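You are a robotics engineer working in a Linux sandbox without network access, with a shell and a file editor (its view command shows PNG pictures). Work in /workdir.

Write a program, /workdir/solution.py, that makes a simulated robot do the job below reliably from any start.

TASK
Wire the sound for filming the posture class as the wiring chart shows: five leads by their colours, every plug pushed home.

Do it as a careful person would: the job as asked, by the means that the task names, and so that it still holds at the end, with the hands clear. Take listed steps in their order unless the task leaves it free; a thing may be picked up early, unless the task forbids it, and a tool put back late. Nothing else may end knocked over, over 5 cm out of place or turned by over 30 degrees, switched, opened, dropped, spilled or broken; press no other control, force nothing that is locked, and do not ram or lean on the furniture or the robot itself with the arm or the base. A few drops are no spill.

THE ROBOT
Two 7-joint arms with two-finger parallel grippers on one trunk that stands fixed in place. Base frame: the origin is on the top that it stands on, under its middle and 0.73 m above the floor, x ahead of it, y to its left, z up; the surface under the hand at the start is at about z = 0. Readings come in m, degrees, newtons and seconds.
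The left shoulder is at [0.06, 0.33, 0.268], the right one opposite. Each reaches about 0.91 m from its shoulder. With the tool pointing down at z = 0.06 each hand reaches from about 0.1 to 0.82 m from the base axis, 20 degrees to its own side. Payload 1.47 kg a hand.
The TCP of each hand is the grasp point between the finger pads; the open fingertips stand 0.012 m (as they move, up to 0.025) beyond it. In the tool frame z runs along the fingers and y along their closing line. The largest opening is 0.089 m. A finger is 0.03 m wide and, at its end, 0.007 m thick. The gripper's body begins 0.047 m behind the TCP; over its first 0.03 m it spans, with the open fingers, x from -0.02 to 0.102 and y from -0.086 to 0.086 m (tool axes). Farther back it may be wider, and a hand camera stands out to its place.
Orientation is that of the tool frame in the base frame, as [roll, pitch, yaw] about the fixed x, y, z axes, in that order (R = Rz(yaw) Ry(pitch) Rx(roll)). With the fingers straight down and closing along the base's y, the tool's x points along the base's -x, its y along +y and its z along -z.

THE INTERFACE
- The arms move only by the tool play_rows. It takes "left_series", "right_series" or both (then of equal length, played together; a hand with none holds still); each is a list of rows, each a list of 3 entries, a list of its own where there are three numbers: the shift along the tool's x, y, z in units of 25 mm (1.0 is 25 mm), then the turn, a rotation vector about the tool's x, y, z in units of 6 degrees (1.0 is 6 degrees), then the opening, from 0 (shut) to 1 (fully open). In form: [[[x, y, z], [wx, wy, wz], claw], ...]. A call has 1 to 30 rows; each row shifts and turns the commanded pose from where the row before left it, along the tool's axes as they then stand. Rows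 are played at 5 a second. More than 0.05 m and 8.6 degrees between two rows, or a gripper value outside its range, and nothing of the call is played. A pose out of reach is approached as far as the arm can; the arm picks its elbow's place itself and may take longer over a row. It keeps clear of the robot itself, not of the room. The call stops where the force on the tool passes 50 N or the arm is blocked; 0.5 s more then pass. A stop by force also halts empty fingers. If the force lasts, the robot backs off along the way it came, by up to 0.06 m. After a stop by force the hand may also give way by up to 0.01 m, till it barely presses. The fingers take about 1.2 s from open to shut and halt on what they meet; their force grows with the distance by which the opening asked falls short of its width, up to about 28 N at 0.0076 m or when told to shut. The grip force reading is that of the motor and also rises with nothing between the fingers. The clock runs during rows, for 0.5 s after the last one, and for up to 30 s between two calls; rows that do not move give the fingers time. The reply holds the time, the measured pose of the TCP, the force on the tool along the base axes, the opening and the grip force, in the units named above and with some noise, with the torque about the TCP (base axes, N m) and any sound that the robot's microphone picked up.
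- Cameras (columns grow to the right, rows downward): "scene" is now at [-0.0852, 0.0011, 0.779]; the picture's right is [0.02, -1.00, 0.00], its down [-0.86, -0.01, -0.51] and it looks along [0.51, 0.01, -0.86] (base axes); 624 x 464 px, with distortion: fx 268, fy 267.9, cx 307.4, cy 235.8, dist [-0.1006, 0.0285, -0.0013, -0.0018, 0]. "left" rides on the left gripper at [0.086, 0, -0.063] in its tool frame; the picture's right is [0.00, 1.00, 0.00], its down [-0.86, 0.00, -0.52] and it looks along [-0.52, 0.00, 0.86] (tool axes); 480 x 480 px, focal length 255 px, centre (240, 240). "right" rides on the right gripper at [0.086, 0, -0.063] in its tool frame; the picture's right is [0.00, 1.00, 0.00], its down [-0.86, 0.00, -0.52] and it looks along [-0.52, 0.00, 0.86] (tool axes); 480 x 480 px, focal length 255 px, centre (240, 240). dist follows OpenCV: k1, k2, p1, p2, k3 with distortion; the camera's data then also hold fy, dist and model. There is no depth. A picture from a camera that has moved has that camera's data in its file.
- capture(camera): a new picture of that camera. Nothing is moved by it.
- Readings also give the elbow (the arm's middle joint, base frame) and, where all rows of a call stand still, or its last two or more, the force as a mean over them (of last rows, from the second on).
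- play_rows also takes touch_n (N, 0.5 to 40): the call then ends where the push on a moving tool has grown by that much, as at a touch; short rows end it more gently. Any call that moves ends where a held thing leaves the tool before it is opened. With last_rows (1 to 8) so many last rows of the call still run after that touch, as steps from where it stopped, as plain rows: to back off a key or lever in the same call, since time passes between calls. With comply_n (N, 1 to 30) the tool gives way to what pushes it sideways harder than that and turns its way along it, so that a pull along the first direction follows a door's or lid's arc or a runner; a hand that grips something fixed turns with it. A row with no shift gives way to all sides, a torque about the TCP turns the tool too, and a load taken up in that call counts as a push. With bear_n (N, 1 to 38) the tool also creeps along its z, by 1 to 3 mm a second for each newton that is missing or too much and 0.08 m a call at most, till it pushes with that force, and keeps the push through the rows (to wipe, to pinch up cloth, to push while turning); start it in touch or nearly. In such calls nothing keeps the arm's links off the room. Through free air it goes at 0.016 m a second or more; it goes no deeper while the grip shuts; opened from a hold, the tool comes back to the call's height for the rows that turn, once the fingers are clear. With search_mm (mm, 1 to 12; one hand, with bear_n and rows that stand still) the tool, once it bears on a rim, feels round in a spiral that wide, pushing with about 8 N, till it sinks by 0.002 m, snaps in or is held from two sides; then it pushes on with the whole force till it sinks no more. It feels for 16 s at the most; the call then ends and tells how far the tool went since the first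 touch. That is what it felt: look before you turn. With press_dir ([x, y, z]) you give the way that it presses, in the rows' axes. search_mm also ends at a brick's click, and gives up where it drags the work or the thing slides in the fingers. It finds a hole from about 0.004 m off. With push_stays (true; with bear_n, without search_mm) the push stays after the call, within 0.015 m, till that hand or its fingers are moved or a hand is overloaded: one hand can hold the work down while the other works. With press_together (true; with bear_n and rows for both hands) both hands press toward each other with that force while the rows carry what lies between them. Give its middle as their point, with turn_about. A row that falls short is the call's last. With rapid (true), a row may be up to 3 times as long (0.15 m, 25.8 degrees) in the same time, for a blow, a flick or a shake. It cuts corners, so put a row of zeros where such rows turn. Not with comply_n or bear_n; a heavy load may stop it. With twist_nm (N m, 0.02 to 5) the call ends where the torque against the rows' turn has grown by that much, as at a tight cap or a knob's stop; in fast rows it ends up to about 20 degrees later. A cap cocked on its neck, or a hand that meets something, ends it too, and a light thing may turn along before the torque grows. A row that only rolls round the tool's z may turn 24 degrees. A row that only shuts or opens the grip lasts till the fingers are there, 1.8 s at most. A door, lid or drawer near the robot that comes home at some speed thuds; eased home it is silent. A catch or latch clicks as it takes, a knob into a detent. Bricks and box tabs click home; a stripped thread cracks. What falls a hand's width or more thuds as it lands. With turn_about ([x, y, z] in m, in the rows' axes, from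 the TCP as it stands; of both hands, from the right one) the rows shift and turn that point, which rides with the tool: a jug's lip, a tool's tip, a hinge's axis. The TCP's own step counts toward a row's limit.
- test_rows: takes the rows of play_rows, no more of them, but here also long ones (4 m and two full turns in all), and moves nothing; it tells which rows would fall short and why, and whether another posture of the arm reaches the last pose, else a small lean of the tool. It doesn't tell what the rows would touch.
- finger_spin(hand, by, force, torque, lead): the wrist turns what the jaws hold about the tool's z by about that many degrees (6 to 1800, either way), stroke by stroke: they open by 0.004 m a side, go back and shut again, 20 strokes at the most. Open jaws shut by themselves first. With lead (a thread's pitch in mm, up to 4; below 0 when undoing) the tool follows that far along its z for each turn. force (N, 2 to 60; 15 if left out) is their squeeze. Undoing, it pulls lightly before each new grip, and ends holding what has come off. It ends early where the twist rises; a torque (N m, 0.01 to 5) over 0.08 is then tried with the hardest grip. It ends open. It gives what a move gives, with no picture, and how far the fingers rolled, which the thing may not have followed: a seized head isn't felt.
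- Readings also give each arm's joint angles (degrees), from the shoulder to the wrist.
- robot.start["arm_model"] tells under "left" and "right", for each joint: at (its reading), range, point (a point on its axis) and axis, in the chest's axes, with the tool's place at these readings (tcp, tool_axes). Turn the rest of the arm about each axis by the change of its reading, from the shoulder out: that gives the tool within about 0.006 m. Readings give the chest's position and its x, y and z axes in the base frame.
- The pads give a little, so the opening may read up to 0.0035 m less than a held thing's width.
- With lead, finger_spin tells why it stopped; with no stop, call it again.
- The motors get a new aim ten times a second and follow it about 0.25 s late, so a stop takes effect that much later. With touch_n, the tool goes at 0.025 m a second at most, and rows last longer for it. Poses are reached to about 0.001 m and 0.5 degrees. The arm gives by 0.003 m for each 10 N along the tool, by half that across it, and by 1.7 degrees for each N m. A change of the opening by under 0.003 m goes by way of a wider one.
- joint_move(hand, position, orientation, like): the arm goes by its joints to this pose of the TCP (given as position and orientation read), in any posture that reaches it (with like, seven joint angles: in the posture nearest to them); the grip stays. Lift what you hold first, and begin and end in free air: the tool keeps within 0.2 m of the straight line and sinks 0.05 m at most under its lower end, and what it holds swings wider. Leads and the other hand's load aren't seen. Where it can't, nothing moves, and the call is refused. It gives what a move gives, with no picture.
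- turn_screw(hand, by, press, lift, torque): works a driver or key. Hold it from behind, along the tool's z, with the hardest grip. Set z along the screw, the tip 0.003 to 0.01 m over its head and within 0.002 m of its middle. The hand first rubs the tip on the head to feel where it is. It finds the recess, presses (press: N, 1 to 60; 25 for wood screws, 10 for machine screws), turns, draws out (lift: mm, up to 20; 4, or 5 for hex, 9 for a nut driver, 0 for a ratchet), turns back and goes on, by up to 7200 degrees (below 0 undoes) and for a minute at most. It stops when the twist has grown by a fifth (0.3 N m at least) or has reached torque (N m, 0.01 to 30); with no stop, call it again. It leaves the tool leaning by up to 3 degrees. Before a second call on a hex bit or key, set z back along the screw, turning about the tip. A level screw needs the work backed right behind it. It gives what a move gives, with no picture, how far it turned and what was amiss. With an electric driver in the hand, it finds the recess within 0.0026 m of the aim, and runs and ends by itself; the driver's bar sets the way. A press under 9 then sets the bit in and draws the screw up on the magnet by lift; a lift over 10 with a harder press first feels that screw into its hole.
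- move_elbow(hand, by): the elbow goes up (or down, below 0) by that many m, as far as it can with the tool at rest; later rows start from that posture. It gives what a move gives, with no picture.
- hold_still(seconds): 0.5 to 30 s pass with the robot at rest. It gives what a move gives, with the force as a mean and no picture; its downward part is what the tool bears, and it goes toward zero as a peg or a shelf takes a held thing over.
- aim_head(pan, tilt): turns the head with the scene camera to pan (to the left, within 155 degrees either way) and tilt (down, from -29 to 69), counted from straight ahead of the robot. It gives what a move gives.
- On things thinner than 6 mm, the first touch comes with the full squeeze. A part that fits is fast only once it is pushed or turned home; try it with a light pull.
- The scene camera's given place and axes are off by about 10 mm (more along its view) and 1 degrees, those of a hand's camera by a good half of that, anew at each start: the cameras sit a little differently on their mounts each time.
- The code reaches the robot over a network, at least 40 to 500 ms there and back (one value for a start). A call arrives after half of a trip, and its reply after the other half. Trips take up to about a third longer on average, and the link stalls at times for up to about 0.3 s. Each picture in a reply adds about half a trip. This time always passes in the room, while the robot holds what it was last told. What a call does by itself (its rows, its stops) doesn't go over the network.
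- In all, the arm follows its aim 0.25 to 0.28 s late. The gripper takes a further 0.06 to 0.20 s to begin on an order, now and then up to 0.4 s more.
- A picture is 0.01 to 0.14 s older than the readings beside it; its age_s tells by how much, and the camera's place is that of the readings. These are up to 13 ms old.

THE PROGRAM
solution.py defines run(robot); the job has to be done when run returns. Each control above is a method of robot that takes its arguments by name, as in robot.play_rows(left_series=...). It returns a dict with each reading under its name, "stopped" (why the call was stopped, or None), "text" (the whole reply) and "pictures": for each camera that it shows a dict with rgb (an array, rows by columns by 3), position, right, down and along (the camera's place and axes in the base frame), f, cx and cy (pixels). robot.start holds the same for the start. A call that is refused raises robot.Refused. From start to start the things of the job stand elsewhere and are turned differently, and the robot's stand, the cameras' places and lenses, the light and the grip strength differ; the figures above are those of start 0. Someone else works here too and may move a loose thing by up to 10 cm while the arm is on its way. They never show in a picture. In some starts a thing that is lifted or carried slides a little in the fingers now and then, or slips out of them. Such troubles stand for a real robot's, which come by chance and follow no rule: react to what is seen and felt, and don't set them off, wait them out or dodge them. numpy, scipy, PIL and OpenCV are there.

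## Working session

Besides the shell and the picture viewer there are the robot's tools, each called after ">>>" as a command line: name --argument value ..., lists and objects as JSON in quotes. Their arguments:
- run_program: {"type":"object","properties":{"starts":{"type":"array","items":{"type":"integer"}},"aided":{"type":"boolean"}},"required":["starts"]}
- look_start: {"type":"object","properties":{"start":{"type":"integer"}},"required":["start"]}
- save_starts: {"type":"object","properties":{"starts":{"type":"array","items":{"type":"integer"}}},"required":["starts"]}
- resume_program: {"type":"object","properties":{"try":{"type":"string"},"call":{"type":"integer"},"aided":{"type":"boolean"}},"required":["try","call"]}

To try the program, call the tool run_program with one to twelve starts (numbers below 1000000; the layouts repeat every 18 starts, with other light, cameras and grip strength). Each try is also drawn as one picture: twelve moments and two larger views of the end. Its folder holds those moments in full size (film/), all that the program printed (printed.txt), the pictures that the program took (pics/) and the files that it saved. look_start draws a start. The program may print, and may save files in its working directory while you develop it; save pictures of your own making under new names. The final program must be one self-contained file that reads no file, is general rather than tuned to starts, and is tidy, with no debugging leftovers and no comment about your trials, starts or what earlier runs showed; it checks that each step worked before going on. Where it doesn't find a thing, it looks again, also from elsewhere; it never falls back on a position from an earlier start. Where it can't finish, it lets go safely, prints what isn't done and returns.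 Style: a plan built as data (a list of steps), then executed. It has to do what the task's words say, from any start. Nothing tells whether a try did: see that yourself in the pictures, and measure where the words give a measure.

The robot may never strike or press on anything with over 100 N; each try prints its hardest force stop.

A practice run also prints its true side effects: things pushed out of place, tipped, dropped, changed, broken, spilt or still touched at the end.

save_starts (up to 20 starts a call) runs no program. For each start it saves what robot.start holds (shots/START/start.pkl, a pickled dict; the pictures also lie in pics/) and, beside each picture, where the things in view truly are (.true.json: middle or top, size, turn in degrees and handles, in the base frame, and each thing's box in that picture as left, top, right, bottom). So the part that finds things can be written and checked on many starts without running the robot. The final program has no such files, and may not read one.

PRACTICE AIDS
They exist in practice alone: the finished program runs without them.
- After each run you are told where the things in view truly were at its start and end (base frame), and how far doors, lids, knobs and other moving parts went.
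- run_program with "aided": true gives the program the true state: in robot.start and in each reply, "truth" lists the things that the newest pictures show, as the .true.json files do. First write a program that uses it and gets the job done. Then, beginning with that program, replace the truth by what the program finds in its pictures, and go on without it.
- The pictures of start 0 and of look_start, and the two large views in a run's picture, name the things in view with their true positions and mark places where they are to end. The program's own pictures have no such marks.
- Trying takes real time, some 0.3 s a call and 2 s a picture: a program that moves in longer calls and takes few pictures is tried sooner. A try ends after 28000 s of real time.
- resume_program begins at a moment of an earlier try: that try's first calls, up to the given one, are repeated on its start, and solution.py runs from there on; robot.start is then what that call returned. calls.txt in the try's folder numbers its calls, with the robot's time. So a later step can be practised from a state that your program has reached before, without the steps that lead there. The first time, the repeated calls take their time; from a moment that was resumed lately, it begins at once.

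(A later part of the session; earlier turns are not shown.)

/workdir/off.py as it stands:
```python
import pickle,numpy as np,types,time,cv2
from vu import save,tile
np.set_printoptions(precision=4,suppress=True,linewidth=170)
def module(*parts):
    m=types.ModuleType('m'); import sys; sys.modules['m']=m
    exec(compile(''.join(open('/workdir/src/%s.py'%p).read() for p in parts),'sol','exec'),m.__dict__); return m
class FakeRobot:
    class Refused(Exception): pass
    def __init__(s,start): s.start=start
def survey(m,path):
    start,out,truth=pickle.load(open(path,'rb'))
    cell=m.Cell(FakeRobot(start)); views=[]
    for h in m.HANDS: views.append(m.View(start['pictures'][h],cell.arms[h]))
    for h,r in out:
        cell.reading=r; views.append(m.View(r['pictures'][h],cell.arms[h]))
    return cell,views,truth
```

```bash
cd /workdir && sed -n 400,800p src/p4.py
```

```text
                backwards = max(dot(plug.shoulder - place.shoulder, plug.direction), 0)
                places.append((effort(plug, place) + backwards / 0.05 + 150 * clutter[row, column], place))
        return sorted(places, key=lambda pair: pair[0])

    def resting_places(self, plug, socket):
        """The free places to try: first those from which the plug goes easily into the socket, then those on the way."""
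        places = self.free_places(plug)
        rated = ((cost, place, self.plan_plugging(place, socket, [], self.arms.values())) for cost, place in places[:500] if socket)
        handy = sorted(islice(((cost + move.cost, place) for cost, place, move in rated if move), 25), key=lambda pair: pair[0])
        if handy:
            places.sort(key=lambda pair: pair[0] + 2 * effort(pair[1], handy[0][1]))
        return [place for _, place in handy + places[:400]]

    # ------------------------------------------------------------ taking and laying down

    def look_closely(self, arm, plug):
        """The lying plug as the hand over it sees it, and that picture."""
        view = arm.look()
        score, seen = match_plug(view, view.tint(plug.lead), plug.lead, plug.at(-0.016), UP,
                                 heading(azimuth_of(plug.direction) + np.arange(-40, 41, 10.0)))
        seen, misfit = fit_plug(seen, [view], np.array([0.01, 0.01, 0.0001, 0.5, 0.002]))
        log("close", round(score, 2), round(misfit, 3), ((seen.shoulder - plug.shoulder) * 1000).round(), truth(self, seen))  #DEV
        if score < 0.5 or misfit > 0.08:
            raise Setback(f"the {plug.lead.colour} plug is not where it was seen")
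        return seen, view

    def close_in(self, plug, socket):
        """Brings a hand over the plug and measures it from there; gives the plug and the move to make."""
        move = self.plan_move(plug, socket, self.views)
        for _ in range(3):
            arm = move.arm
            log("move", plug.shoulder.round(3), round(float(azimuth_of(plug.direction))), arm.name, move.grasp, move.approach, round(move.cost, 1), move.posture.round())  #DEV
            arm.other.park()
            arm.set_gap(0.055)
            arm.travel([move.posture])
            if move.grasp.on_cable:
                return plug, move
            plug, view = self.look_closely(arm, plug)
            move = self.plan_move(plug, socket, [view], arm)
            if move.arm is arm:
                log("then", move.grasp, move.approach, round(move.cost, 1), round(np.abs(move.posture - arm.joints).max()))  #DEV
                if np.abs(move.posture - arm.joints).max() > 45:
                    arm.rise(0.2)
                if np.abs(move.posture - arm.joints).max() > 12:
                    arm.travel([move.posture])
                return plug, move
            arm.rise(CARRY_HEIGHT)
        raise Setback(f"no steady way to take the {plug.lead.colour} plug was found")

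    def pick(self, plug, move):
        """Takes the plug; tells whether it sits well enough in the fingers to be plugged in."""
        arm, grasp, width = move.arm, move.grasp, move.grasp.width(plug.lead)
        arm.slide(shifted(grasp.pose(plug), UP * 0.085))
        if not grasp.on_cable:
            seen, _ = self.look_closely(arm, plug)
            if norm(seen.shoulder - plug.shoulder) > 0.008:
                raise Setback(f"the {plug.lead.colour} plug has moved")
            plug = seen
        pose = grasp.pose(plug)
        arm.set_gap(grasp.gap(plug.lead))
        if arm.slide(shifted(pose, UP * 0.015), touch_n=6):
            raise Setback(f"the hand met something over the {plug.lead.colour} plug")
        arm.slide(pose, step=0.003, touch_n=4)
        arm.set_gap(0.0)
        short = arm.pose[0][2] - pose[0][2]
        log("shut", arm.gap, ((arm.pose[0] - pose[0]) * 1000).round(1), truth(self, plug))  #DEV
        if not 0.3 * width < arm.gap < width + 0.002:
            raise Setback(f"the fingers shut to {arm.gap * 1000:.0f} mm on the {plug.lead.colour} lead")
        arm.holding = Hold(plug, pose, arm.gap, in_tool(grasp.squared(plug), arm.pose))
        return move.approach is not None and width - 0.0015 < arm.gap < width + 0.0007 and short < 0.002

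    def lay_down(self, arm, socket=None):
        """Lays the held plug on a free part of the table, if possible so that it can be taken for the socket."""
        plug, taken = arm.holding.plug, arm.holding.pose
        arm.rise(taken[0][2] + SHIFT_LIFT)
        arm.check_hold()
        for place in self.resting_places(plug, socket):
            R = axis_rotation(UP, angle_about(UP, plug.direction, place.direction))
            pose = place.shoulder + R @ (taken[0] - plug.shoulder) + UP * 0.001, R @ taken[1]
            chains, costs = arm.routes([(pose, 0.005), (shifted(pose, UP * (SHIFT_LIFT if arm.pose[0][2] < 0.1 else 0.1)), 0.012)])
            goals = chains[np.argsort(costs + norm(chains[:, -1] - arm.joints) / 40)[:24:3], -1]
            goals = [goal for goal in goals if arm.line_is_clear(arm.joints, goal, arm.holding.held)]
            if goals:
                log("lay", place.shoulder.round(3), round(float(azimuth_of(place.direction))))  #DEV
                arm.travel(goals)
                arm.slide(pose, step=0.005, touch_n=3)
                arm.let_go(arm.gap + 0.009)
                return arm.rise(CARRY_HEIGHT)
        raise Setback(f"there is no free place for the {plug.lead.colour} plug")

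    def recover(self):
        """After a setback: lays down what is still held, if need be right where it was taken, and takes the hands up."""
        for arm in self.arms.values():
            if arm.holding:
                try:
                    self.lay_down(arm)
                except Setback as setback:
                    log("recover:", setback)  #DEV
                    if arm.gap > 0.001:
                        arm.slide((np.r_[arm.holding.pose[0][:2], arm.pose[0][2]], arm.pose[1]), touch_n=5)
                        arm.slide(at_level(arm.pose, arm.holding.pose[0][2]), step=0.005, touch_n=3)
            if arm.opening == 0:
                arm.let_go(min(arm.gap + 0.012, FULL_GAP))
            arm.rise(CARRY_HEIGHT)

    # ------------------------------------------------------------ plugging in

    def line_up(self, arm, socket, approach):
        """Measures the plug in the fingers and the ring under it; gives the hand's pose with the plug home."""
        hold, lead = arm.holding, arm.holding.held.lead
        for _ in range(3):
            if arm.slide(plugging_stops(hold.held, socket, approach)[1][0], touch_n=8):
                raise Setback(f"the hand met something on its way to {socket.label}")
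            arm.check_hold()
            view, guess = arm.look(), in_room(hold.held, arm.pose)
            plug = held_plug(view, guess)
            if plug is None:
                raise Setback(f"the {lead.colour} plug cannot be made out in the fingers")
            slid = dot(plug.shoulder - guess.shoulder, guess.direction)
            hold.held = in_tool(Plug(lead, plug.at(lead.pin) - guess.direction * lead.pin, guess.direction), arm.pose)
            sightings = self.ring_sightings(socket, [view])
            off = view.at_height(sightings[0][1], socket.place[2]) - socket.place if sightings else np.zeros(3)
            log("cover", {l.colour: round(covered(self.views + [view], level_grid(socket.place + UP * 0.003, 0.009, 0.009, 0.001), leads=[l]).sum()) for l in LEADS if covered(self.views + [view], level_grid(socket.place + UP * 0.003, 0.009, 0.009, 0.001), leads=[l]).sum() > 2})  #DEV
            log("hover slid", round(slid * 1000, 1), "side", round(dot(plug.at(lead.pin) - guess.shoulder, arm.pose[1][:, 1]) * 1000, 1), "ring", (off * 1000).round(1) if sightings else None, truth(self, plug), brief(arm))  #DEV
            if sightings:
                along = unit(view.ray(sightings[0][1]) * [1, 1, 0])
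                self.relocate(socket, socket.place + off - along * np.clip(dot(off, along), -0.001, 0.001), socket.turn)
            if abs(slid) < 0.003 and norm(off) < 0.004:
                return upright_pose(hold.held, socket.place, approach)
        raise Setback(f"the {lead.colour} plug does not stay put over {socket.label}")

    def feel_in(self, arm, mouth, approach):
        """Taps with the pin round the hand's pose for the hole's mouth until it slides in; gives how far ahead that was."""
        lead = arm.holding.held.lead
        finder, axes = HoleFinder(lead, 0.002), np.stack([heading(approach), heading(approach + 90), UP], axis=1)

        def spot():
            return (arm.pose[0] - mouth[0]) @ axes

        for _ in range(18):
            aim = finder.aim()
            over = shifted(mouth, axes @ aim + UP * 0.002)
            arm.slide(shifted(over, UP * 0.002), step=0.004)
            arm.slide(over, step=0.002)
            arm.slide(shifted(over, -UP * (0.0045 + finder.depth)), step=0.0007, touch_n=1.5)
            arm.check_hold()
            chance = finder.note_tap(spot())
            log("  tap", (aim * 1000).round(1), (spot() * 1000).round(1), round(chance, 2), brief(arm))  #DEV
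            if chance > 0.5 or spot()[2] < aim[2] - finder.depth:
                level = aim[2] - finder.depth
                arm.slide(at_level(arm.pose, mouth[0][2] + level - 0.004), step=0.001, touch_n=6)
                log("  try", (spot() * 1000).round(1), brief(arm))  #DEV
                if spot()[2] < level - 0.002:
                    return spot()[0]
                finder.note_refusal(spot())
            arm.slide(shifted(arm.pose, UP * max(aim[2] + 0.002 - spot()[2], 0.002)), step=0.004)
        raise Setback("the pin did not find the hole")

    def straighten(self, arm, ahead):
        """A hole found well ahead of its place means a leaning plug: the hand turns about the pin's tip to right it."""
        plug = in_room(arm.holding.held, arm.pose)
        lean = (ahead - np.clip(ahead, -0.0015, 0.0015)) / (GRIP_BACK + plug.lead.pin)
        if abs(lean) > 0.015:
            (p, R), tip = arm.pose, plug.at(plug.lead.pin) - unit(arm.pose[1][:, 2] * [1, 1, 0]) * ahead
            turn = axis_rotation(unit(np.cross(R[:, 2], UP)), np.clip(lean, -0.14, 0.14))
            arm.slide((tip + turn @ (p - tip), turn @ R), step=0.002)
            log("straighten", round(np.degrees(lean), 1), truth(self, plug), brief(arm))  #DEV

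    def press(self, arm, floor, idle_force, most_force):
        """Pushes the plug down step by step, giving way to side forces, until it snaps in and bears; gives the last push."""
        self.snapped, push, line = False, np.zeros(3), arm.pose[0]
        while push[2] < (15 if self.snapped else most_force) and arm.pose[0][2] > floor:
            give = np.clip(0.0002 * push, -0.0012, 0.0012) * (norm(push[:2]) > 1.2)
            line = line + give / 2
            sideways = (give + 0.6 * (line - arm.pose[0])) * [1, 1, 0]
            arm.slide(shifted(arm.pose, sideways - UP * (0.002 if self.snapped else 0.003)), step=0.002, rest=3)
            arm.check_hold()
            push = arm.reading("force") - idle_force
            log("  push", ((arm.pose[0] - [*line[:2], floor + 0.008]) * 1000).round(1), brief(arm))  #DEV
        arm.slide(shifted(arm.pose, UP * 0.0002 * max(push[2] - 3, 0)), step=0.002)
        return push[2]

    def press_afresh(self, arm, socket, home):
        """With the fingers open round a plug that stands in its socket: takes it higher up and pushes it home."""
        arm.slide(shifted(home, UP * 0.009 + unit(home[1][:, 2] * [1, 1, 0]) * 0.004), step=0.004, rest=3)
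        idle_force = arm.reading("force")
        arm.set_gap(0.0)
        self.press(arm, home[0][2] - 0.006, idle_force, 27)
        socket.home = self.snapped
        log("AFRESH", socket.label, socket.home, truth(self, Plug(socket.lead, socket.place, -UP)))  #DEV
        arm.let_go(2 * socket.lead.radius + 0.009)

    def back_out(self, arm, lead):
        """Draws the open hand back along its fingers, feeling for a loop of cable round them, until no loop can reach."""
        start, back = arm.pose, -arm.pose[1][:, 2]
        arm.slide(shifted(start, UP * 0.015 + unit(back * [1, 1, 0]) * 0.04))
        far = len(self.anchors(lead)) == 2 and len(arm.options(shifted(start, back * 0.23))[0])
        end = shifted(start, back * (0.23 if far else 0.135))
        for swerve in ((0, 0, 0), (0, 0.06, 0), (0, -0.06, 0), (0.06, 0, 0), (-0.06, 0, 0)):
            if not arm.slide(shifted(end, start[1] @ swerve), touch_n=2.5):
                return
            log("SNAG", (arm.pose[0] - start[0]).round(3), brief(arm)); arm.look()  #DEV
            arm.slide(shifted(arm.pose, -back * 0.02))
        raise Setback("a cable holds the hand back")

    def plug_in(self, arm, socket):
        """Carries the held plug to the socket, pushes it home and lets go."""
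        lead = arm.holding.held.lead
        arm.rise(CARRY_HEIGHT)
        arm.check_hold()
        routes = sorted(self.plugging_routes(arm, arm.holding.held, socket), key=lambda route: route[0] + norm(route[2] - arm.joints) / 60)
        _, approach, _ = routes[arm.travel([before for _, _, before in routes[:60]])]
        log("before", approach, arm.joints.round(), brief(arm))  #DEV
        arm.check_hold()
        arm.look()  #DEV
        try:
            home = self.line_up(arm, socket, approach)
            self.call("hold_still", seconds=0.8)
            idle_force = arm.reading("force")
            self.straighten(arm, self.feel_in(arm, shifted(home, UP * lead.pin), approach))
            push = self.press(arm, home[0][2] - 0.008, idle_force, 19)
            if not self.snapped and (push < 6 or arm.pose[0][2] > home[0][2] + 0.55 * lead.pin):
                raise Setback(f"the {lead.colour} plug did not go into {socket.label}")
        except Setback:
            socket.failed_approaches.append(approach)
            _, (hover, _), (before, _) = plugging_stops(arm.holding.held, socket, approach)
            arm.slide(at_level(arm.pose, max(hover[0][2], arm.pose[0][2])), step=0.005)
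            arm.slide(before)
            raise
        socket.lead, socket.home = lead, self.snapped
        arm.look()  #DEV
        log("DONE", socket.label, socket.home, truth(self, Plug(lead, socket.place, -UP)))  #DEV
        arm.let_go(2 * lead.radius + 0.009)
        if not socket.home:
            self.press_afresh(arm, socket, at_level(arm.pose, home[0][2]))
        self.back_out(arm, lead)
        arm.look()  #DEV

    def push_home(self, socket):
        """Comes back to a plug that stands in its socket but has not snapped in."""
        lying = Plug(socket.lead, UP * socket.lead.radius, heading(0))
        held = in_tool(lying, Grasp().pose(lying))
        routes = [(*route, arm) for arm in self.arms.values() for route in self.plugging_routes(arm, held, socket)]
        if not routes:
            raise Setback(f"no hand can get at the plug in {socket.label}")
        _, approach, before, arm = min(routes, key=lambda route: route[0])
        socket.failed_approaches.append(approach)
        home = upright_pose(held, socket.place, approach)
        arm.other.park()
        arm.set_gap(2 * socket.lead.radius + 0.012)
        arm.travel([before])
        arm.slide(shifted(home, UP * 0.03 - heading(approach) * 0.04))
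        if not arm.slide(shifted(home, UP * 0.009), touch_n=3):
            self.press_afresh(arm, socket, home)
        self.back_out(arm, socket.lead)

    def connect(self, lead, label, partner):
        """Plugs an end of the lead into the socket, first shifting that end if it cannot be taken as it lies."""
        socket = self.sockets[label]
        if socket.lead:
            return socket.home or self.push_home(socket)
        for _ in range(4):
            log("==", lead.colour, label, "t", self.reading["time"])  #DEV
            plugs = self.find_plugs(lead)
            if not plugs:
                raise Setback(f"no loose {lead.colour} plug is to be seen")
            self.track(socket)
            side = np.sign(socket.place[1] - self.sockets[partner].place[1])
            plug, move = self.close_in(max(plugs, key=lambda plug: side * plug.shoulder[1]), socket)
            if self.pick(plug, move):
                return self.plug_in(move.arm, socket)
            self.lay_down(move.arm, socket)
        raise Setback(f"the {lead.colour} plug could not be taken so that it fits {label}")

    # ------------------------------------------------------------ before and after

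    def set_back(self, socket, by):
        """Lifts a small device by its sides and puts it down that much farther back."""
        choices = []
        for arm, lean in product(self.arms.values(), (-20, -30, 45, 55, 65)):
            grip = np.r_[socket.place[:2], 0.031], leaning(socket.turn + 180 * (lean < 0), lean)
            stops = [(shifted(grip, -grip[1][:, 2] * 0.1), 0.015), (grip, 0.001), (shifted(grip, heading(socket.turn) * by), -np.inf)]
            chains, costs = arm.routes(stops, gap=FULL_GAP, other_at=Arm.PARKED)
            choices += [(cost, arm, chain[0], stops) for chain, cost in zip(chains, costs)]
        if not choices:
            raise Setback(f"no hand can get at the device with {socket.label}")
        _, arm, posture, ((_, _), (grip, _), (place, _)) = min(choices, key=lambda choice: choice[0])
        log("set back", socket.label, by, arm.name, posture.round(), grip[1][:, 2].round(2))  #DEV
        arm.other.park()
        arm.set_gap(FULL_GAP)
        arm.travel([posture])
        if arm.slide(grip, touch_n=5):
            raise Setback(f"the hand met something at the device with {socket.label}")
        arm.set_gap(0.0)
        log("gripped", brief(arm)); arm.look()  #DEV
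        if abs(arm.gap - 2 * PANELS[socket.label].blocks[0][2]) < 0.01:
            arm.slide(shifted(grip, UP * 0.012), step=0.004)
            arm.slide(shifted(place, UP * 0.012), step=0.005, touch_n=8)
            arm.slide(at_level(arm.pose, place[0][2] - 0.004), step=0.002, touch_n=6)
            self.relocate(socket, socket.place + (arm.pose[0] - grip[0]) * [1, 1, 0], socket.turn)
        arm.let_go(FULL_GAP)
        arm.slide(shifted(arm.pose, -grip[1][:, 2] * 0.1))
        arm.look()  #DEV
        self.survey()

    def free_trapped_leads(self):
        """Where a cable runs under a small device, sets the device back off it, since it would be dragged along."""
        self.views = self.looks(OVERVIEW_STANDS)
        tails = [plug.at(-np.arange(0.045, 0.13, 0.005)) for lead in LEADS for plug in self.loose_plugs(lead, self.views)[:2]]
        for socket in list(self.sockets.values()):
            under = [point for tail in tails for point in tail if box_distance(point, socket.device_boxes()[:1]) == 0]
            if under and not socket.on_mixer:
                depth = dot(np.array(under) - socket.place, heading(socket.turn)).max() - PANELS[socket.label].blocks[0][0]
                self.set_back(socket, min(depth + 0.015, 0.042))

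    def top_first(self, leads):
        """The leads in an order in which those on top come first, else as near to the given one as may be."""
        under = {lead: overlaid(self.views, lead) for lead in leads}
        log("overlay", [(a.colour, b.colour, round(v)) for a in leads for b, v in under[a].items() if v > 2])  #DEV
        return min(permutations(leads), key=lambda order: sum(min(under[first][later], 20) + 2 * (leads.index(first) > leads.index(later))
                                                              for first, later in combinations(order, 2)))

    def inspect(self):
        """Looks whether the plugs are still in: a socket is empty again if its ring shows with no plug over it."""
        self.views = self.looks(OVERVIEW_STANDS)
        for socket in self.sockets.values():
            body = socket.place + UP * np.linspace(0.006, 0.024, 7)[None, :, None]
            if socket.lead and self.ring_sightings(socket, self.views) and all(
                    view.sample(view.tint(socket.lead), body).mean() < 0.2 for view in self.views):
                log("EMPTY AGAIN", socket.label)  #DEV
                socket.lead, socket.home = None, False

    def withdraw(self):
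        for arm in self.arms.values():
            arm.rise(CARRY_HEIGHT)
            arm.park()


# ---------------------------------------------------------------- the job

CHART = {GREEN: ("MUSIC OUT", "MUSIC"), BLUE: ("CAM IN", "CAM"), YELLOW: ("CLIP OUT", "CLIP"),
         PURPLE: ("SPKR IN", "SPKR"), RED: ("MIC OUT", "MIC")}


@dataclass
class Step:
    """A piece of the job in words, and the method of the cell, with its arguments, that does it."""
    words: str
    action: object
    arguments: tuple = ()


PREPARING = [Step("find the sockets", Cell.survey)]
FREEING = [Step("free the leads that run under a device", Cell.free_trapped_leads)]
FINISHING = [Step("take the hands clear", Cell.withdraw)]
ROUNDS, TRIES, TIME_LIMIT = 4, 2, 5000
TIME_LIMIT = 1900  #DEV


def wiring_plan(cell):
    """The steps still to do, lead by lead; each lead goes into its device first, which keeps the cable off the mixer."""
    steps = [Step(f"plug the {lead.colour} lead into {label}", Cell.connect, (lead, label, partner))
             for lead in cell.top_first(list(CHART)) for label, partner in permutations(CHART[lead]) if not cell.sockets[label].home]
    return steps and steps + [Step("look the wiring over", Cell.inspect)]


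def execute(cell, plan):
    """Carries out the steps in turn; a step that meets a setback is tried again, and then passed over."""
    for step in plan:
        for _ in range(TRIES):
            if cell.reading["time"] > TIME_LIMIT and step not in FINISHING:
                break
            try:
                step.action(cell, *step.arguments)
                break
            except Setback as setback:
                log("SETBACK", step.words, setback)  #DEV
                print(f"Setback in the step '{step.words}': {setback}.")  if False else None  #DEV
                cell.recover()


def run(robot):
    cell = Cell(robot)
    for arm in cell.arms.values():
        arm.rise(0.28)
    execute(cell, PREPARING)
    if cell.sockets:
        execute(cell, FREEING)
        for _ in range(ROUNDS):
            execute(cell, wiring_plan(cell))
    execute(cell, FINISHING)
    missing = [label for label in PANELS if label not in cell.sockets or not cell.sockets[label].home]
    print("Not done: no plug is home in " + ", ".join(missing) + "." if missing else "All ten plugs are home.")
```

```bash
cd /workdir && cat src/p2.py src/p3.py src/dev.py build.py replay.py
```

```text
# ---------------------------------------------------------------- pictures

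class View:
    """A hand camera's picture; its pose includes the arm's present estimate of the camera's mounting error."""

    def __init__(self, picture, arm):
        self.arm, self.rgb = arm, np.asarray(picture["rgb"])
        self.given_place = np.array(picture["position"], float)
        self.given_axes = np.stack([picture["right"], picture["down"], picture["along"]], axis=1).astype(float)
        self.focal, self.middle = picture["f"], np.array([picture["cx"], picture["cy"]])
        self.hand_pose, self.gap = arm.pose, arm.gap
        self.tints = {}

    def mounted(self, mount=None):
        mount = self.arm.mount if mount is None else mount
        return self.given_place + self.given_axes @ mount[:3], self.given_axes @ Rotation.from_rotvec(mount[3:]).as_matrix()

    @property
    def place(self):
        return self.mounted()[0]

    def project(self, points, mount=None):
        """Column and row of points, counted from the middle of the first pixel."""
        place, axes = self.mounted(mount)
        local = (points - place) @ axes
        return self.focal * local[..., :2] / np.maximum(local[..., 2:], 1e-3) + self.middle - 0.5

    def ray(self, pixel):
        return unit(self.mounted()[1] @ np.r_[(pixel + 0.5 - self.middle) / self.focal, 1.0])

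    def at_height(self, pixel, z):
        ray = self.ray(pixel)
        return self.place + ray * (z - self.place[2]) / ray[2]

    def sees(self, points, border=5):
        pixels = self.project(points)
        return np.all((pixels > border) & (pixels < np.array(self.rgb.shape[1::-1]) - 1 - border), axis=-1)

    def sample(self, image, points, outside=0.0):
        pixels = self.project(points).astype(np.float32)
        return cv2.remap(image, pixels[..., 0], pixels[..., 1], cv2.INTER_LINEAR,
                         borderMode=cv2.BORDER_CONSTANT, borderValue=outside)

    @property
    def grey(self):
        return self.rgb.astype(np.float32).mean(axis=2)

    def tint(self, lead):
        """How fully each pixel has the lead's colour, from 0 to 1."""
        if lead not in self.tints:
            rgb = cv2.GaussianBlur(self.rgb.astype(np.float32), (0, 0), 0.6) / self.arm.white.astype(np.float32)
            chroma = rgb @ np.exp(1j * np.radians(np.array([0, 120, 240]) - lead.hue)).astype(np.complex64)
            pure = chroma.real - 3.5 * np.maximum(np.abs(chroma.imag) - 0.14 * chroma.real - 3, 0)
            self.tints[lead] = np.clip((pure / (rgb.max(axis=2) + 25) / lead.saturation - 0.15) / 0.7, 0, 1)
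        return self.tints[lead]

    def unhidden(self):
        """1 where no finger covers the picture, else 0."""
        (p, R), mask = self.hand_pose, np.ones(self.rgb.shape[:2], np.float32)
        for side in (-1, 1):
            for xs, ys, zs in (((-0.016, 0.016), (0, 0.009), (-0.02, 0.026)), ((-0.018, 0.018), (0.002, 0.042), (-0.06, -0.018))):
                corners = np.array([(x, side * (self.gap / 2 + y), z) for x, y, z in product(xs, ys, zs)])
                pixels = np.round(self.project(p + corners @ R.T)).astype(np.int32)
                cv2.fillConvexPoly(mask, cv2.convexHull(pixels), 0.0)
        return mask


def sheet(centre, ahead, left, half_length, half_width, step):
    """Points of a flat sheet: the rows run against the first direction, the columns against the second."""
    rows, columns = (step * np.arange(round(half / step), -round(half / step) - 1, -1) for half in (half_length, half_width))
    return centre + rows[:, None, None] * ahead + columns[None, :, None] * left


def level_grid(centre, half_length, half_width, step, azimuth=0.0):
    return sheet(centre, heading(azimuth), heading(azimuth + 90), half_length, half_width, step)


def correlation(image, pattern, least_contrast):
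    """Normalised correlation with a pattern of odd size, centred on each pixel; low where the image is flat."""
    pattern = (pattern - pattern.mean()) / pattern.std() / pattern.size
    size = pattern.shape[::-1]
    variance = cv2.blur(image * image, size) - cv2.blur(image, size) ** 2
    return cv2.filter2D(image, -1, pattern.astype(np.float32)) / np.sqrt(np.maximum(variance, least_contrast ** 2))


def peaks(score, least, apart):
    """Local maxima as (row, column, value), to a fraction of a pixel, best first."""
    tops = (score == cv2.dilate(score, np.ones((apart, apart), np.uint8))) & (score > least)
    found = []
    for i, j in np.argwhere(tops[1:-1, 1:-1]) + 1:
        offsets = [(a - c) / (2 * min(a - 2 * b + c, -1e-9)) for a, b, c in (score[i - 1:i + 2, j], score[i, j - 1:j + 2])]
        found.append((i + offsets[0], j + offsets[1], float(score[i, j])))
    return sorted(found, key=lambda peak: -peak[2])


def grid_point(grid, row, column):
    return grid[0, 0] + (grid[1, 0] - grid[0, 0]) * row + (grid[0, 1] - grid[0, 0]) * column


def colour_cast(views):
    """The colour of the pale table in these pictures, relative to grey."""
    pixels = np.concatenate([view.rgb[:270:4, ::4].reshape(-1, 3) for view in views]).astype(float)
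    brightness = pixels.mean(axis=1)
    pale = (brightness > np.median(brightness)) & (pixels.max(axis=1) < 250)
    return np.median(pixels[pale] / brightness[pale, None], axis=0) if pale.any() else np.ones(3)


# ---------------------------------------------------------------- sockets

def find_rings(view, centre, half_length, half_width, scales=(1.0,), least=0.84):
    """Pixels of the white socket rings that show about a level area, best first."""
    step = 0.0006
    grid = level_grid(centre, half_length + 0.014, half_width + 0.014, step)
    image = view.sample(view.grey, grid)
    score = np.zeros_like(image)
    for scale in scales:
        half = round(1.35 * RING_RADIUS * scale / step)
        r = np.hypot(*np.mgrid[-half:half + 1, -half:half + 1]) * step / scale
        for hole in HOLE_RADII:
            ring = np.clip((RING_RADIUS - r) / 0.0016 + 0.5, 0, 1) * np.clip((r - hole) / 0.0016 + 0.5, 0, 1)
            score = np.maximum(score, correlation(image, ring, 12))
    spots = [grid_point(grid, row, column) for row, column, _ in peaks(score, least, 21)]
    return [view.project(spot) for spot in spots if view.sees(spot, 14)]


def nearest_point(places, rays):
    across = np.eye(3) - rays[:, :, None] * rays[:, None, :]
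    return np.linalg.solve(across.sum(axis=0) + 1e-9 * np.eye(3), apply(across, places).sum(axis=0))


def group_sightings(sightings, tolerance, least_views):
    """Sorts (view, pixel) sightings into groups whose rays meet in one point on top of a device."""
    places = np.array([view.place for view, _ in sightings])
    rays = np.array([view.ray(pixel) for view, pixel in sightings])
    heights = np.arange(0.02, 0.1, tolerance / 3)
    trials = (places[:, None] + rays[:, None] * ((heights - places[:, 2:]) / rays[:, 2:])[..., None]).reshape(-1, 3)
    misses = norm(np.cross(trials[:, None] - places, rays))
    groups = []
    while True:
        best = np.maximum(1 - (misses / tolerance) ** 2, 0).sum(axis=1).argmax()
        members = {}
        for i in np.argsort(-misses[best]):
            if misses[best, i] < tolerance:
                members[sightings[i][0]] = i
        chosen = list(members.values())
        if len(chosen) < least_views:
            return groups
        misses[:, chosen] = np.inf
        if norm(np.cross(rays[chosen][:, None], rays[chosen])).max() > 0.2:
            groups.append((nearest_point(places[chosen], rays[chosen]), [sightings[i] for i in chosen]))


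def calibrate(arms, groups):
    """Fits both cameras' mounting errors and the rings' places to the sightings; gives the typical miss in pixels."""
    by_view = {}
    for k, (_, sightings) in enumerate(groups):
        for view, pixel in sightings:
            by_view.setdefault(view, []).append((k, *pixel))
    by_view = {view: np.array(rows) for view, rows in by_view.items()}

    def misses(x):
        mounts, points = dict(zip(arms, x[:12].reshape(2, 6))), x[12:].reshape(-1, 3)
        errors = [view.project(points[rows[:, 0].astype(int)], mounts[view.arm]) - rows[:, 1:] for view, rows in by_view.items()]
        return np.r_[np.concatenate(errors).ravel() / 0.25, x[:12] / np.tile([0.008] * 3 + [0.015] * 3, 2)]

    guess = np.concatenate([arm.mount for arm in arms] + [point for point, _ in groups])
    fit = least_squares(misses, guess, loss="soft_l1", x_scale=0.001, max_nfev=60)
    for arm, mount in zip(arms, fit.x[:12].reshape(2, 6)):
        arm.mount = mount
    return np.median(np.abs(fit.fun[:-12])) * 0.25


def label_pattern(label, step):
    """The word as it is printed before its socket, white on black."""
    sheet = Image.new("L", (400, 80))
    ImageDraw.Draw(sheet).text((10, 10), label, fill=255, font=ImageFont.load_default(48), stroke_width=1)
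    width, height = PANELS[label].lettering
    word = np.asarray(sheet.crop(sheet.getbbox()).resize((round(width / step), round(height / step)), Image.BOX), np.float32)
    rows, columns = (round(size / step) + 1 - have for size, have in zip((0.009, 0.036), word.shape))
    word = np.pad(word, ((rows // 2, rows - rows // 2), (columns // 2, columns - columns // 2)))
    return cv2.GaussianBlur(word, (0, 0), 0.0007 / step)


def read_label(place, views, labels):
    """For each label: how well it matches the print before the ring, and the device's turn at the best match."""
    step, turns = 0.0005, np.arange(-60, 61, 2.5)
    patterns, greys = [label_pattern(label, step) for label in labels], [view.grey for view in views]
    scores = []
    for turn in turns:
        grid = level_grid(place - heading(turn) * LABEL_AHEAD, 0.005, 0.019, step, turn)
        strip = np.mean([view.sample(grey, grid) for view, grey in zip(views, greys)], axis=0)
        scores.append([cv2.matchTemplate(strip, pattern, cv2.TM_CCOEFF_NORMED).max() for pattern in patterns])
    return np.max(scores, axis=0), turns[np.argmax(scores, axis=0)]


def name_sockets(groups, least_merit):
    """Gives each label the ring whose print and height suit it, where there is one."""
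    labels = list(PANELS)
    if not groups:
        return {}
    readings = [read_label(place, [view for view, _ in sightings], labels) for place, sightings in groups]
    tops = np.array([PANELS[label].top for label in labels])
    merit = np.array([match - np.minimum(np.abs(place[2] - tops) / 0.02, 1) for (match, _), (place, _) in zip(readings, groups)])
    merit = np.maximum(merit, least_merit)
    log('merits', merit.max(axis=0).round(2))  #DEV
    return {labels[j]: Socket(labels[j], groups[i][0], readings[i][1][j])
            for i, j in zip(*linear_sum_assignment(-merit)) if merit[i, j] > least_merit}


# ---------------------------------------------------------------- plugs

def match_plug(view, tint, lead, spot, normal, directions):
    """The plug near the spot, square to the normal and in one of the directions, that best suits the colour."""
    r = lead.radius
    t, u = np.meshgrid(np.arange(0.012, -0.0461, -0.001), np.abs(np.arange(-0.016, 0.0161, 0.001)), indexing="ij")
    inside = [(t < -0.001) & (t > -BODY / 2) & (u < r - 0.001), (t < -BODY / 2) & (t > -BODY) & (u < r - 0.001),
              (t < -BODY - 0.003) & (u < 0.002)]
    outside = [(t > 0.003) & (u < r), (t < 0) & (t > -BODY) & (u > r + 0.003), (t < -BODY - 0.006) & (u > 0.0055) & (u < r + 0.004)]
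    pattern = sum(sign * zone / zone.sum() for sign, zones in ((1, inside), (-1, outside)) for zone in zones) / 3
    best = -np.inf, None
    for direction in directions:
        grid = sheet(spot, direction, np.cross(normal, direction), 0.046, 0.026, 0.001)
        _, score, _, (j, i) = cv2.minMaxLoc(cv2.matchTemplate(view.sample(tint, grid), pattern.astype(np.float32), cv2.TM_CCORR))
        if score > best[0]:
            best = score, Plug(lead, grid[i + 12, j + 16], direction)
    return best


def lying_plugs(view, lead):
    """Plugs of the lead that seem to lie on the table in this picture, as (score, plug)."""
    tint, unhidden = view.tint(lead), view.unhidden()
    table = level_grid(np.array([0.24, 0, lead.radius]), 0.36, 0.64, 0.002)
    steep = norm((table - view.place)[..., :2]) < 1.2 * view.place[2]
    plump = cv2.GaussianBlur(view.sample(tint, table), (0, 0), lead.radius / 0.003) * steep
    found = []
    for row, column, _ in peaks(plump, 0.55, 9)[:30]:
        score, plug = match_plug(view, tint, lead, grid_point(table, row, column), UP, heading(np.arange(0, 360, 10.0)))
        if score > 0.6 and view.sample(unhidden, plug.at(np.linspace(-0.04, 0.008, 7))[None]).min() > 0.5:
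            found.append((score, plug))
    return found


def outline_distance(view, pixels, plug, stretch, radius):
    """How far each pixel lies outside the picture of a stretch of the plug's axis, thickened to a cylinder."""
    ends = plug.at(np.array(stretch))
    across = unit(np.cross(plug.direction, ends[0] - view.place))
    circle = np.radians(np.arange(0, 360, 7.5))[:, None]
    rim = radius * (np.cos(circle) * across + np.sin(circle) * np.cross(plug.direction, across))
    outline = view.project(ends[:, None] + rim).reshape(-1, 2)
    (x0, y0), (x1, y1) = view.project(ends[0] + rim[0]), view.project(ends[1] + rim[0])
    (x2, y2), (x3, y3) = view.project(ends[0] - rim[0]), view.project(ends[1] - rim[0])
    sides = np.array([np.arctan2(x1 - x0, y0 - y1), np.arctan2(x3 - x2, y2 - y3)])
    angles = np.r_[sides, sides + np.pi, sides.mean() + circle[::2, 0]]
    normals = np.stack([np.cos(angles), np.sin(angles)])
    return (pixels @ normals - (outline @ normals).max(axis=0)).max(axis=1)


def fit_plug(guess, views, leeway):
    """Fits the plug's outline to its colour in the pictures; gives the plug and how much of the colour is amiss.

    The leeway says how freely the fit may leave the guess: along, sideways, upwards, in yaw and in pitch.
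    """
    lead, plug = guess.lead, guess
    side = unit(np.cross(UP, guess.direction))
    axes = np.stack([guess.direction, side, np.cross(guess.direction, side)], axis=1)

    def moved(x):
        return Plug(lead, guess.shoulder + axes @ x[:3], unit(axes @ np.r_[1, x[3:5]]))

    def patch(view, reach):
        corners = view.project(plug.at(np.array([-BODY - RELIEF, 0])))
        scale = view.focal / norm(plug.shoulder - view.place)
        border = 1.5 * scale * (lead.radius + reach)
        low, high = np.clip([corners.min(axis=0) - border, corners.max(axis=0) + border], 0, len(view.rgb) - 1).astype(int)
        pixels = np.mgrid[low[0]:high[0] + 1, low[1]:high[1] + 1].reshape(2, -1).T
        columns, rows = pixels.T
        others = sum(view.tint(other)[rows, columns] for other in LEADS if other != lead)
        use = (view.unhidden()[rows, columns] > 0) & (others < 0.25)
        use &= outline_distance(view, pixels, plug, (-BODY, 0), lead.radius) < scale * reach + 1
        if dot(view.place - plug.shoulder, plug.direction) > 0:
            use &= outline_distance(view, pixels, plug, (0, lead.pin), lead.radius / 3) > 1.5
        return view, pixels[use], view.tint(lead)[rows, columns][use]

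    def misses(x, softness):
        trial, errors = moved(x), []
        for (view, pixels, tint), swell in zip(patches, x[5:]):
            outside = np.minimum(outline_distance(view, pixels, trial, (-BODY, 0), lead.radius),
                                 outline_distance(view, pixels, trial, (-BODY - RELIEF, -BODY), lead.radius * 0.55))
            errors.append(0.5 - 0.5 * np.tanh((outside - swell * 1000) / softness) - tint)
        return np.concatenate(errors + [x[:5] / leeway, x[5:] * 2000])

    x = np.zeros(5 + len(views))
    for reach, softness in ((0.006, 2.5), (0.003, 1.2)):
        patches = [patch(view, reach) for view in views]
        if min(len(pixels) for _, pixels, _ in patches) < 60:
            return guess, 1.0
        fit = least_squares(misses, x, args=(softness,), x_scale=[0.001] * 3 + [0.05] * 2 + [0.001] * len(views), max_nfev=12)
        x, plug = fit.x, moved(fit.x)
    return plug, float(np.mean(fit.fun ** 2))


def held_plug(view, guess):
    """The plug between the pads, from its outline in the holding hand's picture; None if it does not show there.

    The picture tells its place along its axis and across the pads, but not how deep it sits between them.
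    """
    lead, side, step = guess.lead, view.hand_pose[1][:, 1], 0.0002
    along, across = np.arange(-0.044, 0.044, step), np.arange(-0.013, 0.013, step)
    bulge = np.sqrt(np.maximum(lead.radius ** 2 - across ** 2, 0))[:, None] * np.cross(side, guess.direction)
    flat = guess.at(along)[:, None] + across[:, None] * side
    shades = np.sqrt(view.rgb.astype(np.float32))

    def rise(profile, reach):
        return ndimage.convolve1d(profile, np.r_[np.ones(reach), 0, -np.ones(reach)] / reach, axis=0)

    face = (flat + bulge)[:, np.abs(across) < 0.8 * lead.radius]
    fading = -rise(np.quantile(view.sample(view.tint(lead), face), 0.5, axis=1), 20) * (np.abs(along) < 0.014)
    if fading.max() < 0.25:
        return None
    sharp = np.median(norm(rise(view.sample(shades, face), 4)), axis=1)
    shoulder = along[np.argmax(sharp * np.exp(-((along - along[fading.argmax()] + 0.0005) / 0.003) ** 2))]
    edges = np.sqrt(norm(ndimage.gaussian_filter(view.sample(shades, flat), (8, 1.5, 0), order=(0, 1, 0))))
    ahead = np.r_[np.arange(-0.026, -0.001, 0.001), np.arange(0.002, lead.pin - 0.003, 0.001)]
    half = np.where(ahead < 0, lead.radius, lead.pin_radius)
    offset, slope = (grid.reshape(-1, 1) for grid in np.meshgrid(np.arange(-0.0025, 0.0026, 0.0001), np.arange(-0.08, 0.081, 0.01)))
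    scores = -3 * slope[:, 0] ** 2
    for sign in (-1, 1):
        places = np.broadcast_arrays((shoulder + ahead - along[0]) / step, (offset + slope * ahead + sign * half - across[0]) / step)
        scores = scores + ndimage.map_coordinates(edges, places, order=1).mean(axis=1)
    best = scores.argmax()
    return Plug(lead, guess.at(shoulder) + side * offset[best], unit(guess.direction + side * slope[best]))


def covered(views, points, plug=None, leads=LEADS):
    """For table points: how surely a cable lies there in every picture that shows them, the plug itself aside."""
    result = np.full(points.shape[:-1], np.inf)
    for view in views:
        colour = sum(view.sample(view.tint(lead), points) for lead in leads)
        if plug is not None:
            pixels = view.project(points).reshape(-1, 2)
            own = np.minimum(outline_distance(view, pixels, plug, (-BODY, 0), plug.lead.radius + 0.002),
                             outline_distance(view, pixels, plug, (-BODY - RELIEF, -BODY), 0.0055))
            colour = colour - (own < 0.5).reshape(colour.shape) * view.sample(view.tint(plug.lead), points)
        result = np.where(view.sample(view.unhidden(), points) > 0.5, np.minimum(result, colour), result)
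    return np.where(np.isfinite(result), np.clip(2.5 * result - 0.5, 0, 1), 0.0)


def cable_behind(views, plug):
    """Follows the cable over the table from the back of its plug; gives points 1 cm apart, each with its azimuth."""
    point, azimuth, bends = np.r_[plug.at(-BODY - RELIEF)[:2], CABLE_RADIUS], azimuth_of(plug.direction), np.arange(-30, 31, 3.0)
    for _ in range(22):
        rays = point - heading(azimuth + bends)[:, None] * np.linspace(0.003, 0.021, 10)[:, None]
        support = covered(views, rays, leads=[plug.lead]).mean(axis=1)
        if support.max() < 0.4:
            return
        azimuth += np.average(bends, weights=support ** 6)
        point = point - heading(azimuth) * 0.01
        yield point, azimuth


def overlaid(views, lead):
    """How much each other lead lies on top of this one: its colour where the lead's own has a short gap."""
    totals = dict.fromkeys(LEADS, 0.0)
    table = level_grid(np.array([0.24, 0, 0.004]), 0.2, 0.46, 0.001)
    for view in views:
        own = (view.sample(view.tint(lead), table) > 0.3).astype(np.uint8)
        gaps = cv2.morphologyEx(own, cv2.MORPH_CLOSE, np.ones((3, 31), np.uint8)) - own
        gaps = gaps * view.sample(view.unhidden(), table)
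        for other in LEADS:
            totals[other] += (view.sample(view.tint(other), table) * gaps).sum() * (other != lead) / len(views)
    return totals


import re  #DEV
LOG=open('log.txt','w')  #DEV
def log(*a): print(re.sub(' +',' ',' '.join(str(x) for x in a)).replace('\n',''),file=LOG,flush=True)  #DEV
def truth(cell,plug):  #DEV
    T=[t for t in cell.reading.get('truth',[]) if t['name']==plug.lead.colour+' plug']  #DEV
    c=plug.at((plug.lead.pin-0.038)/2)  #DEV
    if T: t=min(T,key=lambda t:norm(np.array(t['centre'])-c)); return 'TRUE '+str(((t['centre']-c)*1000).round(1))+' tilt '+str(t['tilt'])  #DEV
def brief(arm):  #DEV
    r=arm.cell.reading  #DEV
    return f"F={r[arm.name+'_force']} gap={arm.gap} "+' '.join(re.findall(r'heard: [a-z, ]+',r['text']))+' '+re.sub(r'stopped in row \d+ \(\w+ hand\): ','',r['stopped'] or '')[:14]  #DEV
Grasp.__repr__=lambda g:f'G({g.back*1000:.0f},{g.skew},{g.lean},{g.roll})'+('C' if g.on_cable else '')  #DEV
SEEN={}  #DEV
def watch(cell,control,reply):  #DEV
    for t in reply.get('truth',[]):  #DEV
        if 'plug' in t['name'] or 'lead' in t['name'] or 'centre' not in t: continue  #DEV
        a=SEEN.setdefault(t['name'],[t,t]); c=np.array(t['centre'])  #DEV
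        if norm(c-a[1]['centre'])>0.008 or abs(wrap(t.get('yaw',0)-a[1].get('yaw',0)))>6:  #DEV
            log('MOVED',t['name'],'t',cell.reading['time'],'total',((c-a[0]['centre'])*1000).round(),wrap(t.get('yaw',0)-a[0].get('yaw',0))); a[1]=t  #DEV
    if 'thud' in reply['text']: log('THUD',cell.reading['time'])  #DEV
import sys,glob
parts=sorted(glob.glob('/workdir/src/p[0-9].py'))
s=''.join(open(p).read() for p in parts)
if 'final' in sys.argv: s=''.join(l for l in s.splitlines(True) if '#DEV' not in l)
else: s+='\n\n'+open('/workdir/src/dev.py').read()
for a in sys.argv[1:]:
    if a.endswith('.py'): s+='\n'+open(a).read()
open('/workdir/solution.py','w').write(s); compile(s,'s','exec'); print(s.count('\n'),'lines')
from off import *
from vu import load
from pv import pictures
import os,re,sys
m=module('p1','p2','p3','p4','dev'); m.log=lambda *a:None
def view(cell,f,gap=0.089):
    h='left' if 'left' in f else 'right'; arm=cell.arms[h]; v0=m.View(cell.robot.start['pictures'][h],arm); v=m.View(load(f),arm)
    p0,R0=cell.start_pose[h]; Rt=v.given_axes@v0.given_axes.T@R0; v.hand_pose=(v.given_place-Rt@R0.T@(v0.given_place-p0),Rt); v.gap=gap; return v
def cell_at(run,s,t,n=2):
    cell=m.Cell(FakeRobot(pickle.load(open(f'shots/{s%18}/start.pkl','rb')))); cell.start_pose={h:a.pose for h,a in cell.arms.items()}
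    P=pictures(run,s); c=f'v/cell{run}_{s}.pkl'; arms=list(cell.arms.values())
    if not os.path.exists(c):
        t0=[float(l.split()[-1]) for l in open(f'runs/{run:03d}_start{s}/log.txt') if l.startswith('==')][0]; V=[view(cell,f) for (_,tt),f in P if tt<t0][:18]
        S=[(v,p) for v in V for p in m.find_rings(v,np.array([0.45,0,0.045]),0.15,0.58,scales=(0.93,1.1))]
        for tol in (0.014,0.004): G=m.group_sightings(S,tol,2); m.calibrate(arms,G)
        K=m.name_sockets(m.group_sightings(S,0.002,2),.25)
        pickle.dump(({k:(x.place,x.turn) for k,x in K.items()},[(a.mount,m.colour_cast([v for v in V if v.arm is a])) for a in arms]),open(c,'wb'))
    K,A=pickle.load(open(c,'rb')); cell.sockets={k:m.Socket(k,*x) for k,x in K.items()}
    for a,(mo,w) in zip(arms,A): a.mount,a.white=mo,w
    now=0
    for l in open(f'runs/{run:03d}_start{s}/log.txt'):
        if l.startswith('=='): now=float(l.split()[-1]); lead=[x for x in m.LEADS if x.colour==l.split()[1]][0]
        if now>=t-1: break
        if l.startswith('DONE'): cell.sockets[re.match(r'DONE (.*) (True|False)',l)[1]].lead=lead
    cell.views=[view(cell,f) for (c,tt),f in P if tt>t+.2 and load(f)['position'][2]>.3][:n]
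    return cell
L={l.colour[0]:l for l in m.LEADS}
def why(cell,plug):
    out={}
    for g in m.SHIFTING_GRASPS:
        if not cell.has_room(g,plug): k='room'
        elif g.crowding(plug,cell.views)>60: k='crowd'
        else:
            pose=g.pose(plug); k=''
            for a in cell.arms.values():
                for i,(ps,mg) in enumerate(m.picking_stops(pose,pose[0][2]+.04)):
                    q=a.linkage.postures(ps)
                    if not len(q): k+=f' ik{i}'; break
                    th,ro=a.clearance(q[::3],gap=g.gap(plug.lead),other_at=m.Arm.PARKED)
                    if not ((th>mg)&(ro>.005)).any(): k+=f' thing{i}' if not (th>mg).any() else f' robot{i}'; break
                else: k+=' ok'
        out[k]=out.get(k,0)+1
    return out
if __name__=='__main__':
  for a in sys.argv[2:]:
    s,t,c=a.split(':'); cell=cell_at(int(sys.argv[1]),int(s),float(t))
    for p in cell.loose_plugs(L[c],cell.views)[:2]:
        print(a,p.shoulder.round(3),round(m.azimuth_of(p.direction)),'dev %.3f'%m.box_distance(p.at(-.014),cell.device_boxes()),why(cell,p))
```

```bash
cd /workdir && cat > lint.py <<'E'
import ast,sys,builtins,symtable
f=sys.argv[1] if len(sys.argv)>1 else 'solution.py'
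s=open(f).read(); top=symtable.symtable(s,f,'exec')
G={x.get_name() for x in top.get_symbols() if x.is_assigned() or x.is_imported() or x.is_namespace()}
used=set()
def walk(t):
    for x in t.get_symbols():
        n=x.get_name()
        if x.is_referenced() and (x.is_global() or t is top):
            used.add(n)
            if n not in G and not hasattr(builtins,n): print('undefined',n,'in',t.get_name(),t.get_lineno())
        if t.get_type()=='function' and x.is_local() and not x.is_referenced() and not n.startswith(('_','.')) and n!='self':
            if not any(n in [y.get_name() for y in c.get_symbols()] for c in allc(t)): print('unused local',n,t.get_name(),t.get_lineno())
    for c in t.get_children(): walk(c)
def allc(t):
    for c in t.get_children():
        yield c; yield from allc(c)
walk(top); print('unused globals',G-used)
T=ast.parse(s); attrs={n.attr for n in ast.walk(T) if isinstance(n,ast.Attribute)}
for c in ast.walk(T):
    if isinstance(c,ast.ClassDef):
        for m in c.body:
            if isinstance(m,ast.FunctionDef) and m.name not in attrs and not m.name.startswith('__'): print('unused method',c.name,m.name)
defs={m.name for c in ast.walk(T) if isinstance(c,ast.ClassDef) for m in c.body if isinstance(m,ast.FunctionDef)}|{n.attr for n in ast.walk(T) if isinstance(n,ast.Attribute) and isinstance(n.ctx,ast.Store)}|{m.target.id for c in ast.walk(T) if isinstance(c,ast.ClassDef) for m in c.body if isinstance(m,ast.AnnAssign)}|{t.id for c in ast.walk(T) if isinstance(c,ast.ClassDef) for m in c.body if isinstance(m,ast.Assign) for t in m.targets if isinstance(t,ast.Name)}
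print('foreign attrs on self/arm/cell/socket:',{(n.value.id,n.attr) for n in ast.walk(T) if isinstance(n,ast.Attribute) and isinstance(n.value,ast.Name) and n.value.id in('self','arm','cell','socket','plug','view','grasp','move','lead','hold') and n.attr not in defs})
E
python3 build.py && python3 lint.py; time python3 replay.py 18 4:157:g 4:329:y 5:443:p 10:546:p 1:163:g 12:1015:y 7:85:g 2>&1 | cut -c1-250
```

```text
1695 lines
unused local upper balls 248
unused local side unhidden 566
unused local mounts misses 670
unused local points misses 670
unused local grid read_label 693
unused local strip read_label 693
unused local tops name_sockets 705
unused local patch fit_plug 767
unused local left cable_grasps 960
unused local lead anchors 1081
unused local lead loose_plugs 1179
unused local plug ranked 1210
unused local views ranked 1210
unused local penalty plugging_routes 1216
unused local control watch 1689
unused globals {'run'}
foreign attrs on self/arm/cell/socket: set()
4:157:g [ 0.304 -0.113  0.006] -80 dev 0.018 {'room': 291, ' ok ok': 16, ' robot0 ok': 4, ' robot1 ok': 1}
4:329:y [ 0.111 -0.221  0.006] -90 dev 0.229 {' robot0 robot2': 2, ' robot0 robot0': 106, ' robot0 ik0': 157, ' robot0 robot1': 11, ' robot0 ok': 13, ' ik0 ik0': 15, ' ik0 robot0': 4, ' robot0 ik1': 2, ' robot0 robot3': 1, ' robot0 ik2': 1}
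4:329:y [0.128 0.281 0.006] 90 dev 0.216 {' robot0 robot0': 114, ' ik0 robot0': 160, ' thing0 robot0': 3, ' robot0 ik0': 13, ' ik0 ik0': 22}
5:443:p [0.296 0.332 0.008] 90 dev 0.131 {' ok ok': 136, ' ok robot0': 10, ' ik1 robot0': 28, ' ik0 robot0': 28, ' ok ik0': 85, ' ik1 ik0': 5, ' robot1 ik0': 1, ' ik0 ik0': 9, ' robot0 ik0': 3, ' robot0 robot0': 2, ' robot1 robot0': 4, ' robot3 ik0':
5:443:p [ 0.335 -0.211  0.008] -80 dev 0.046 {'crowd': 255, 'room': 41, ' ik2 ok': 1, ' ok ok': 14, ' robot1 ok': 1}
10:546:p [ 0.332 -0.473  0.008] 100 dev 0.126 {'room': 312}
10:546:p [0.378 0.024 0.008] 90 dev 0.020 {'room': 302, ' ok ok': 10}
1:163:g [ 0.351 -0.256  0.006] -90 dev 0.044 {' ok ok': 173, 'room': 63, ' ik2 ok': 4, ' robot2 ok': 4, ' robot1 ok': 13, ' ik0 ok': 45, ' robot0 ok': 4, ' robot0 ik0': 3, ' ok robot2': 1, ' ik0 ik0': 1, ' robot0 robot0': 1}
12:1015:y [0.108 0.407 0.006] 140 dev 0.264 {' robot0 robot0': 34, ' ik0 robot0': 87, ' ik0 ik0': 103, ' robot0 ik0': 88}
7:85:g [0.339 0.085 0.006] 90 dev 0.049 {'crowd': 287, 'room': 16, ' ok ok': 7, ' ik2 robot0': 1, ' ok ik1': 1}
real	0m47.341s
user	0m47.375s
sys	0m0.542s
```

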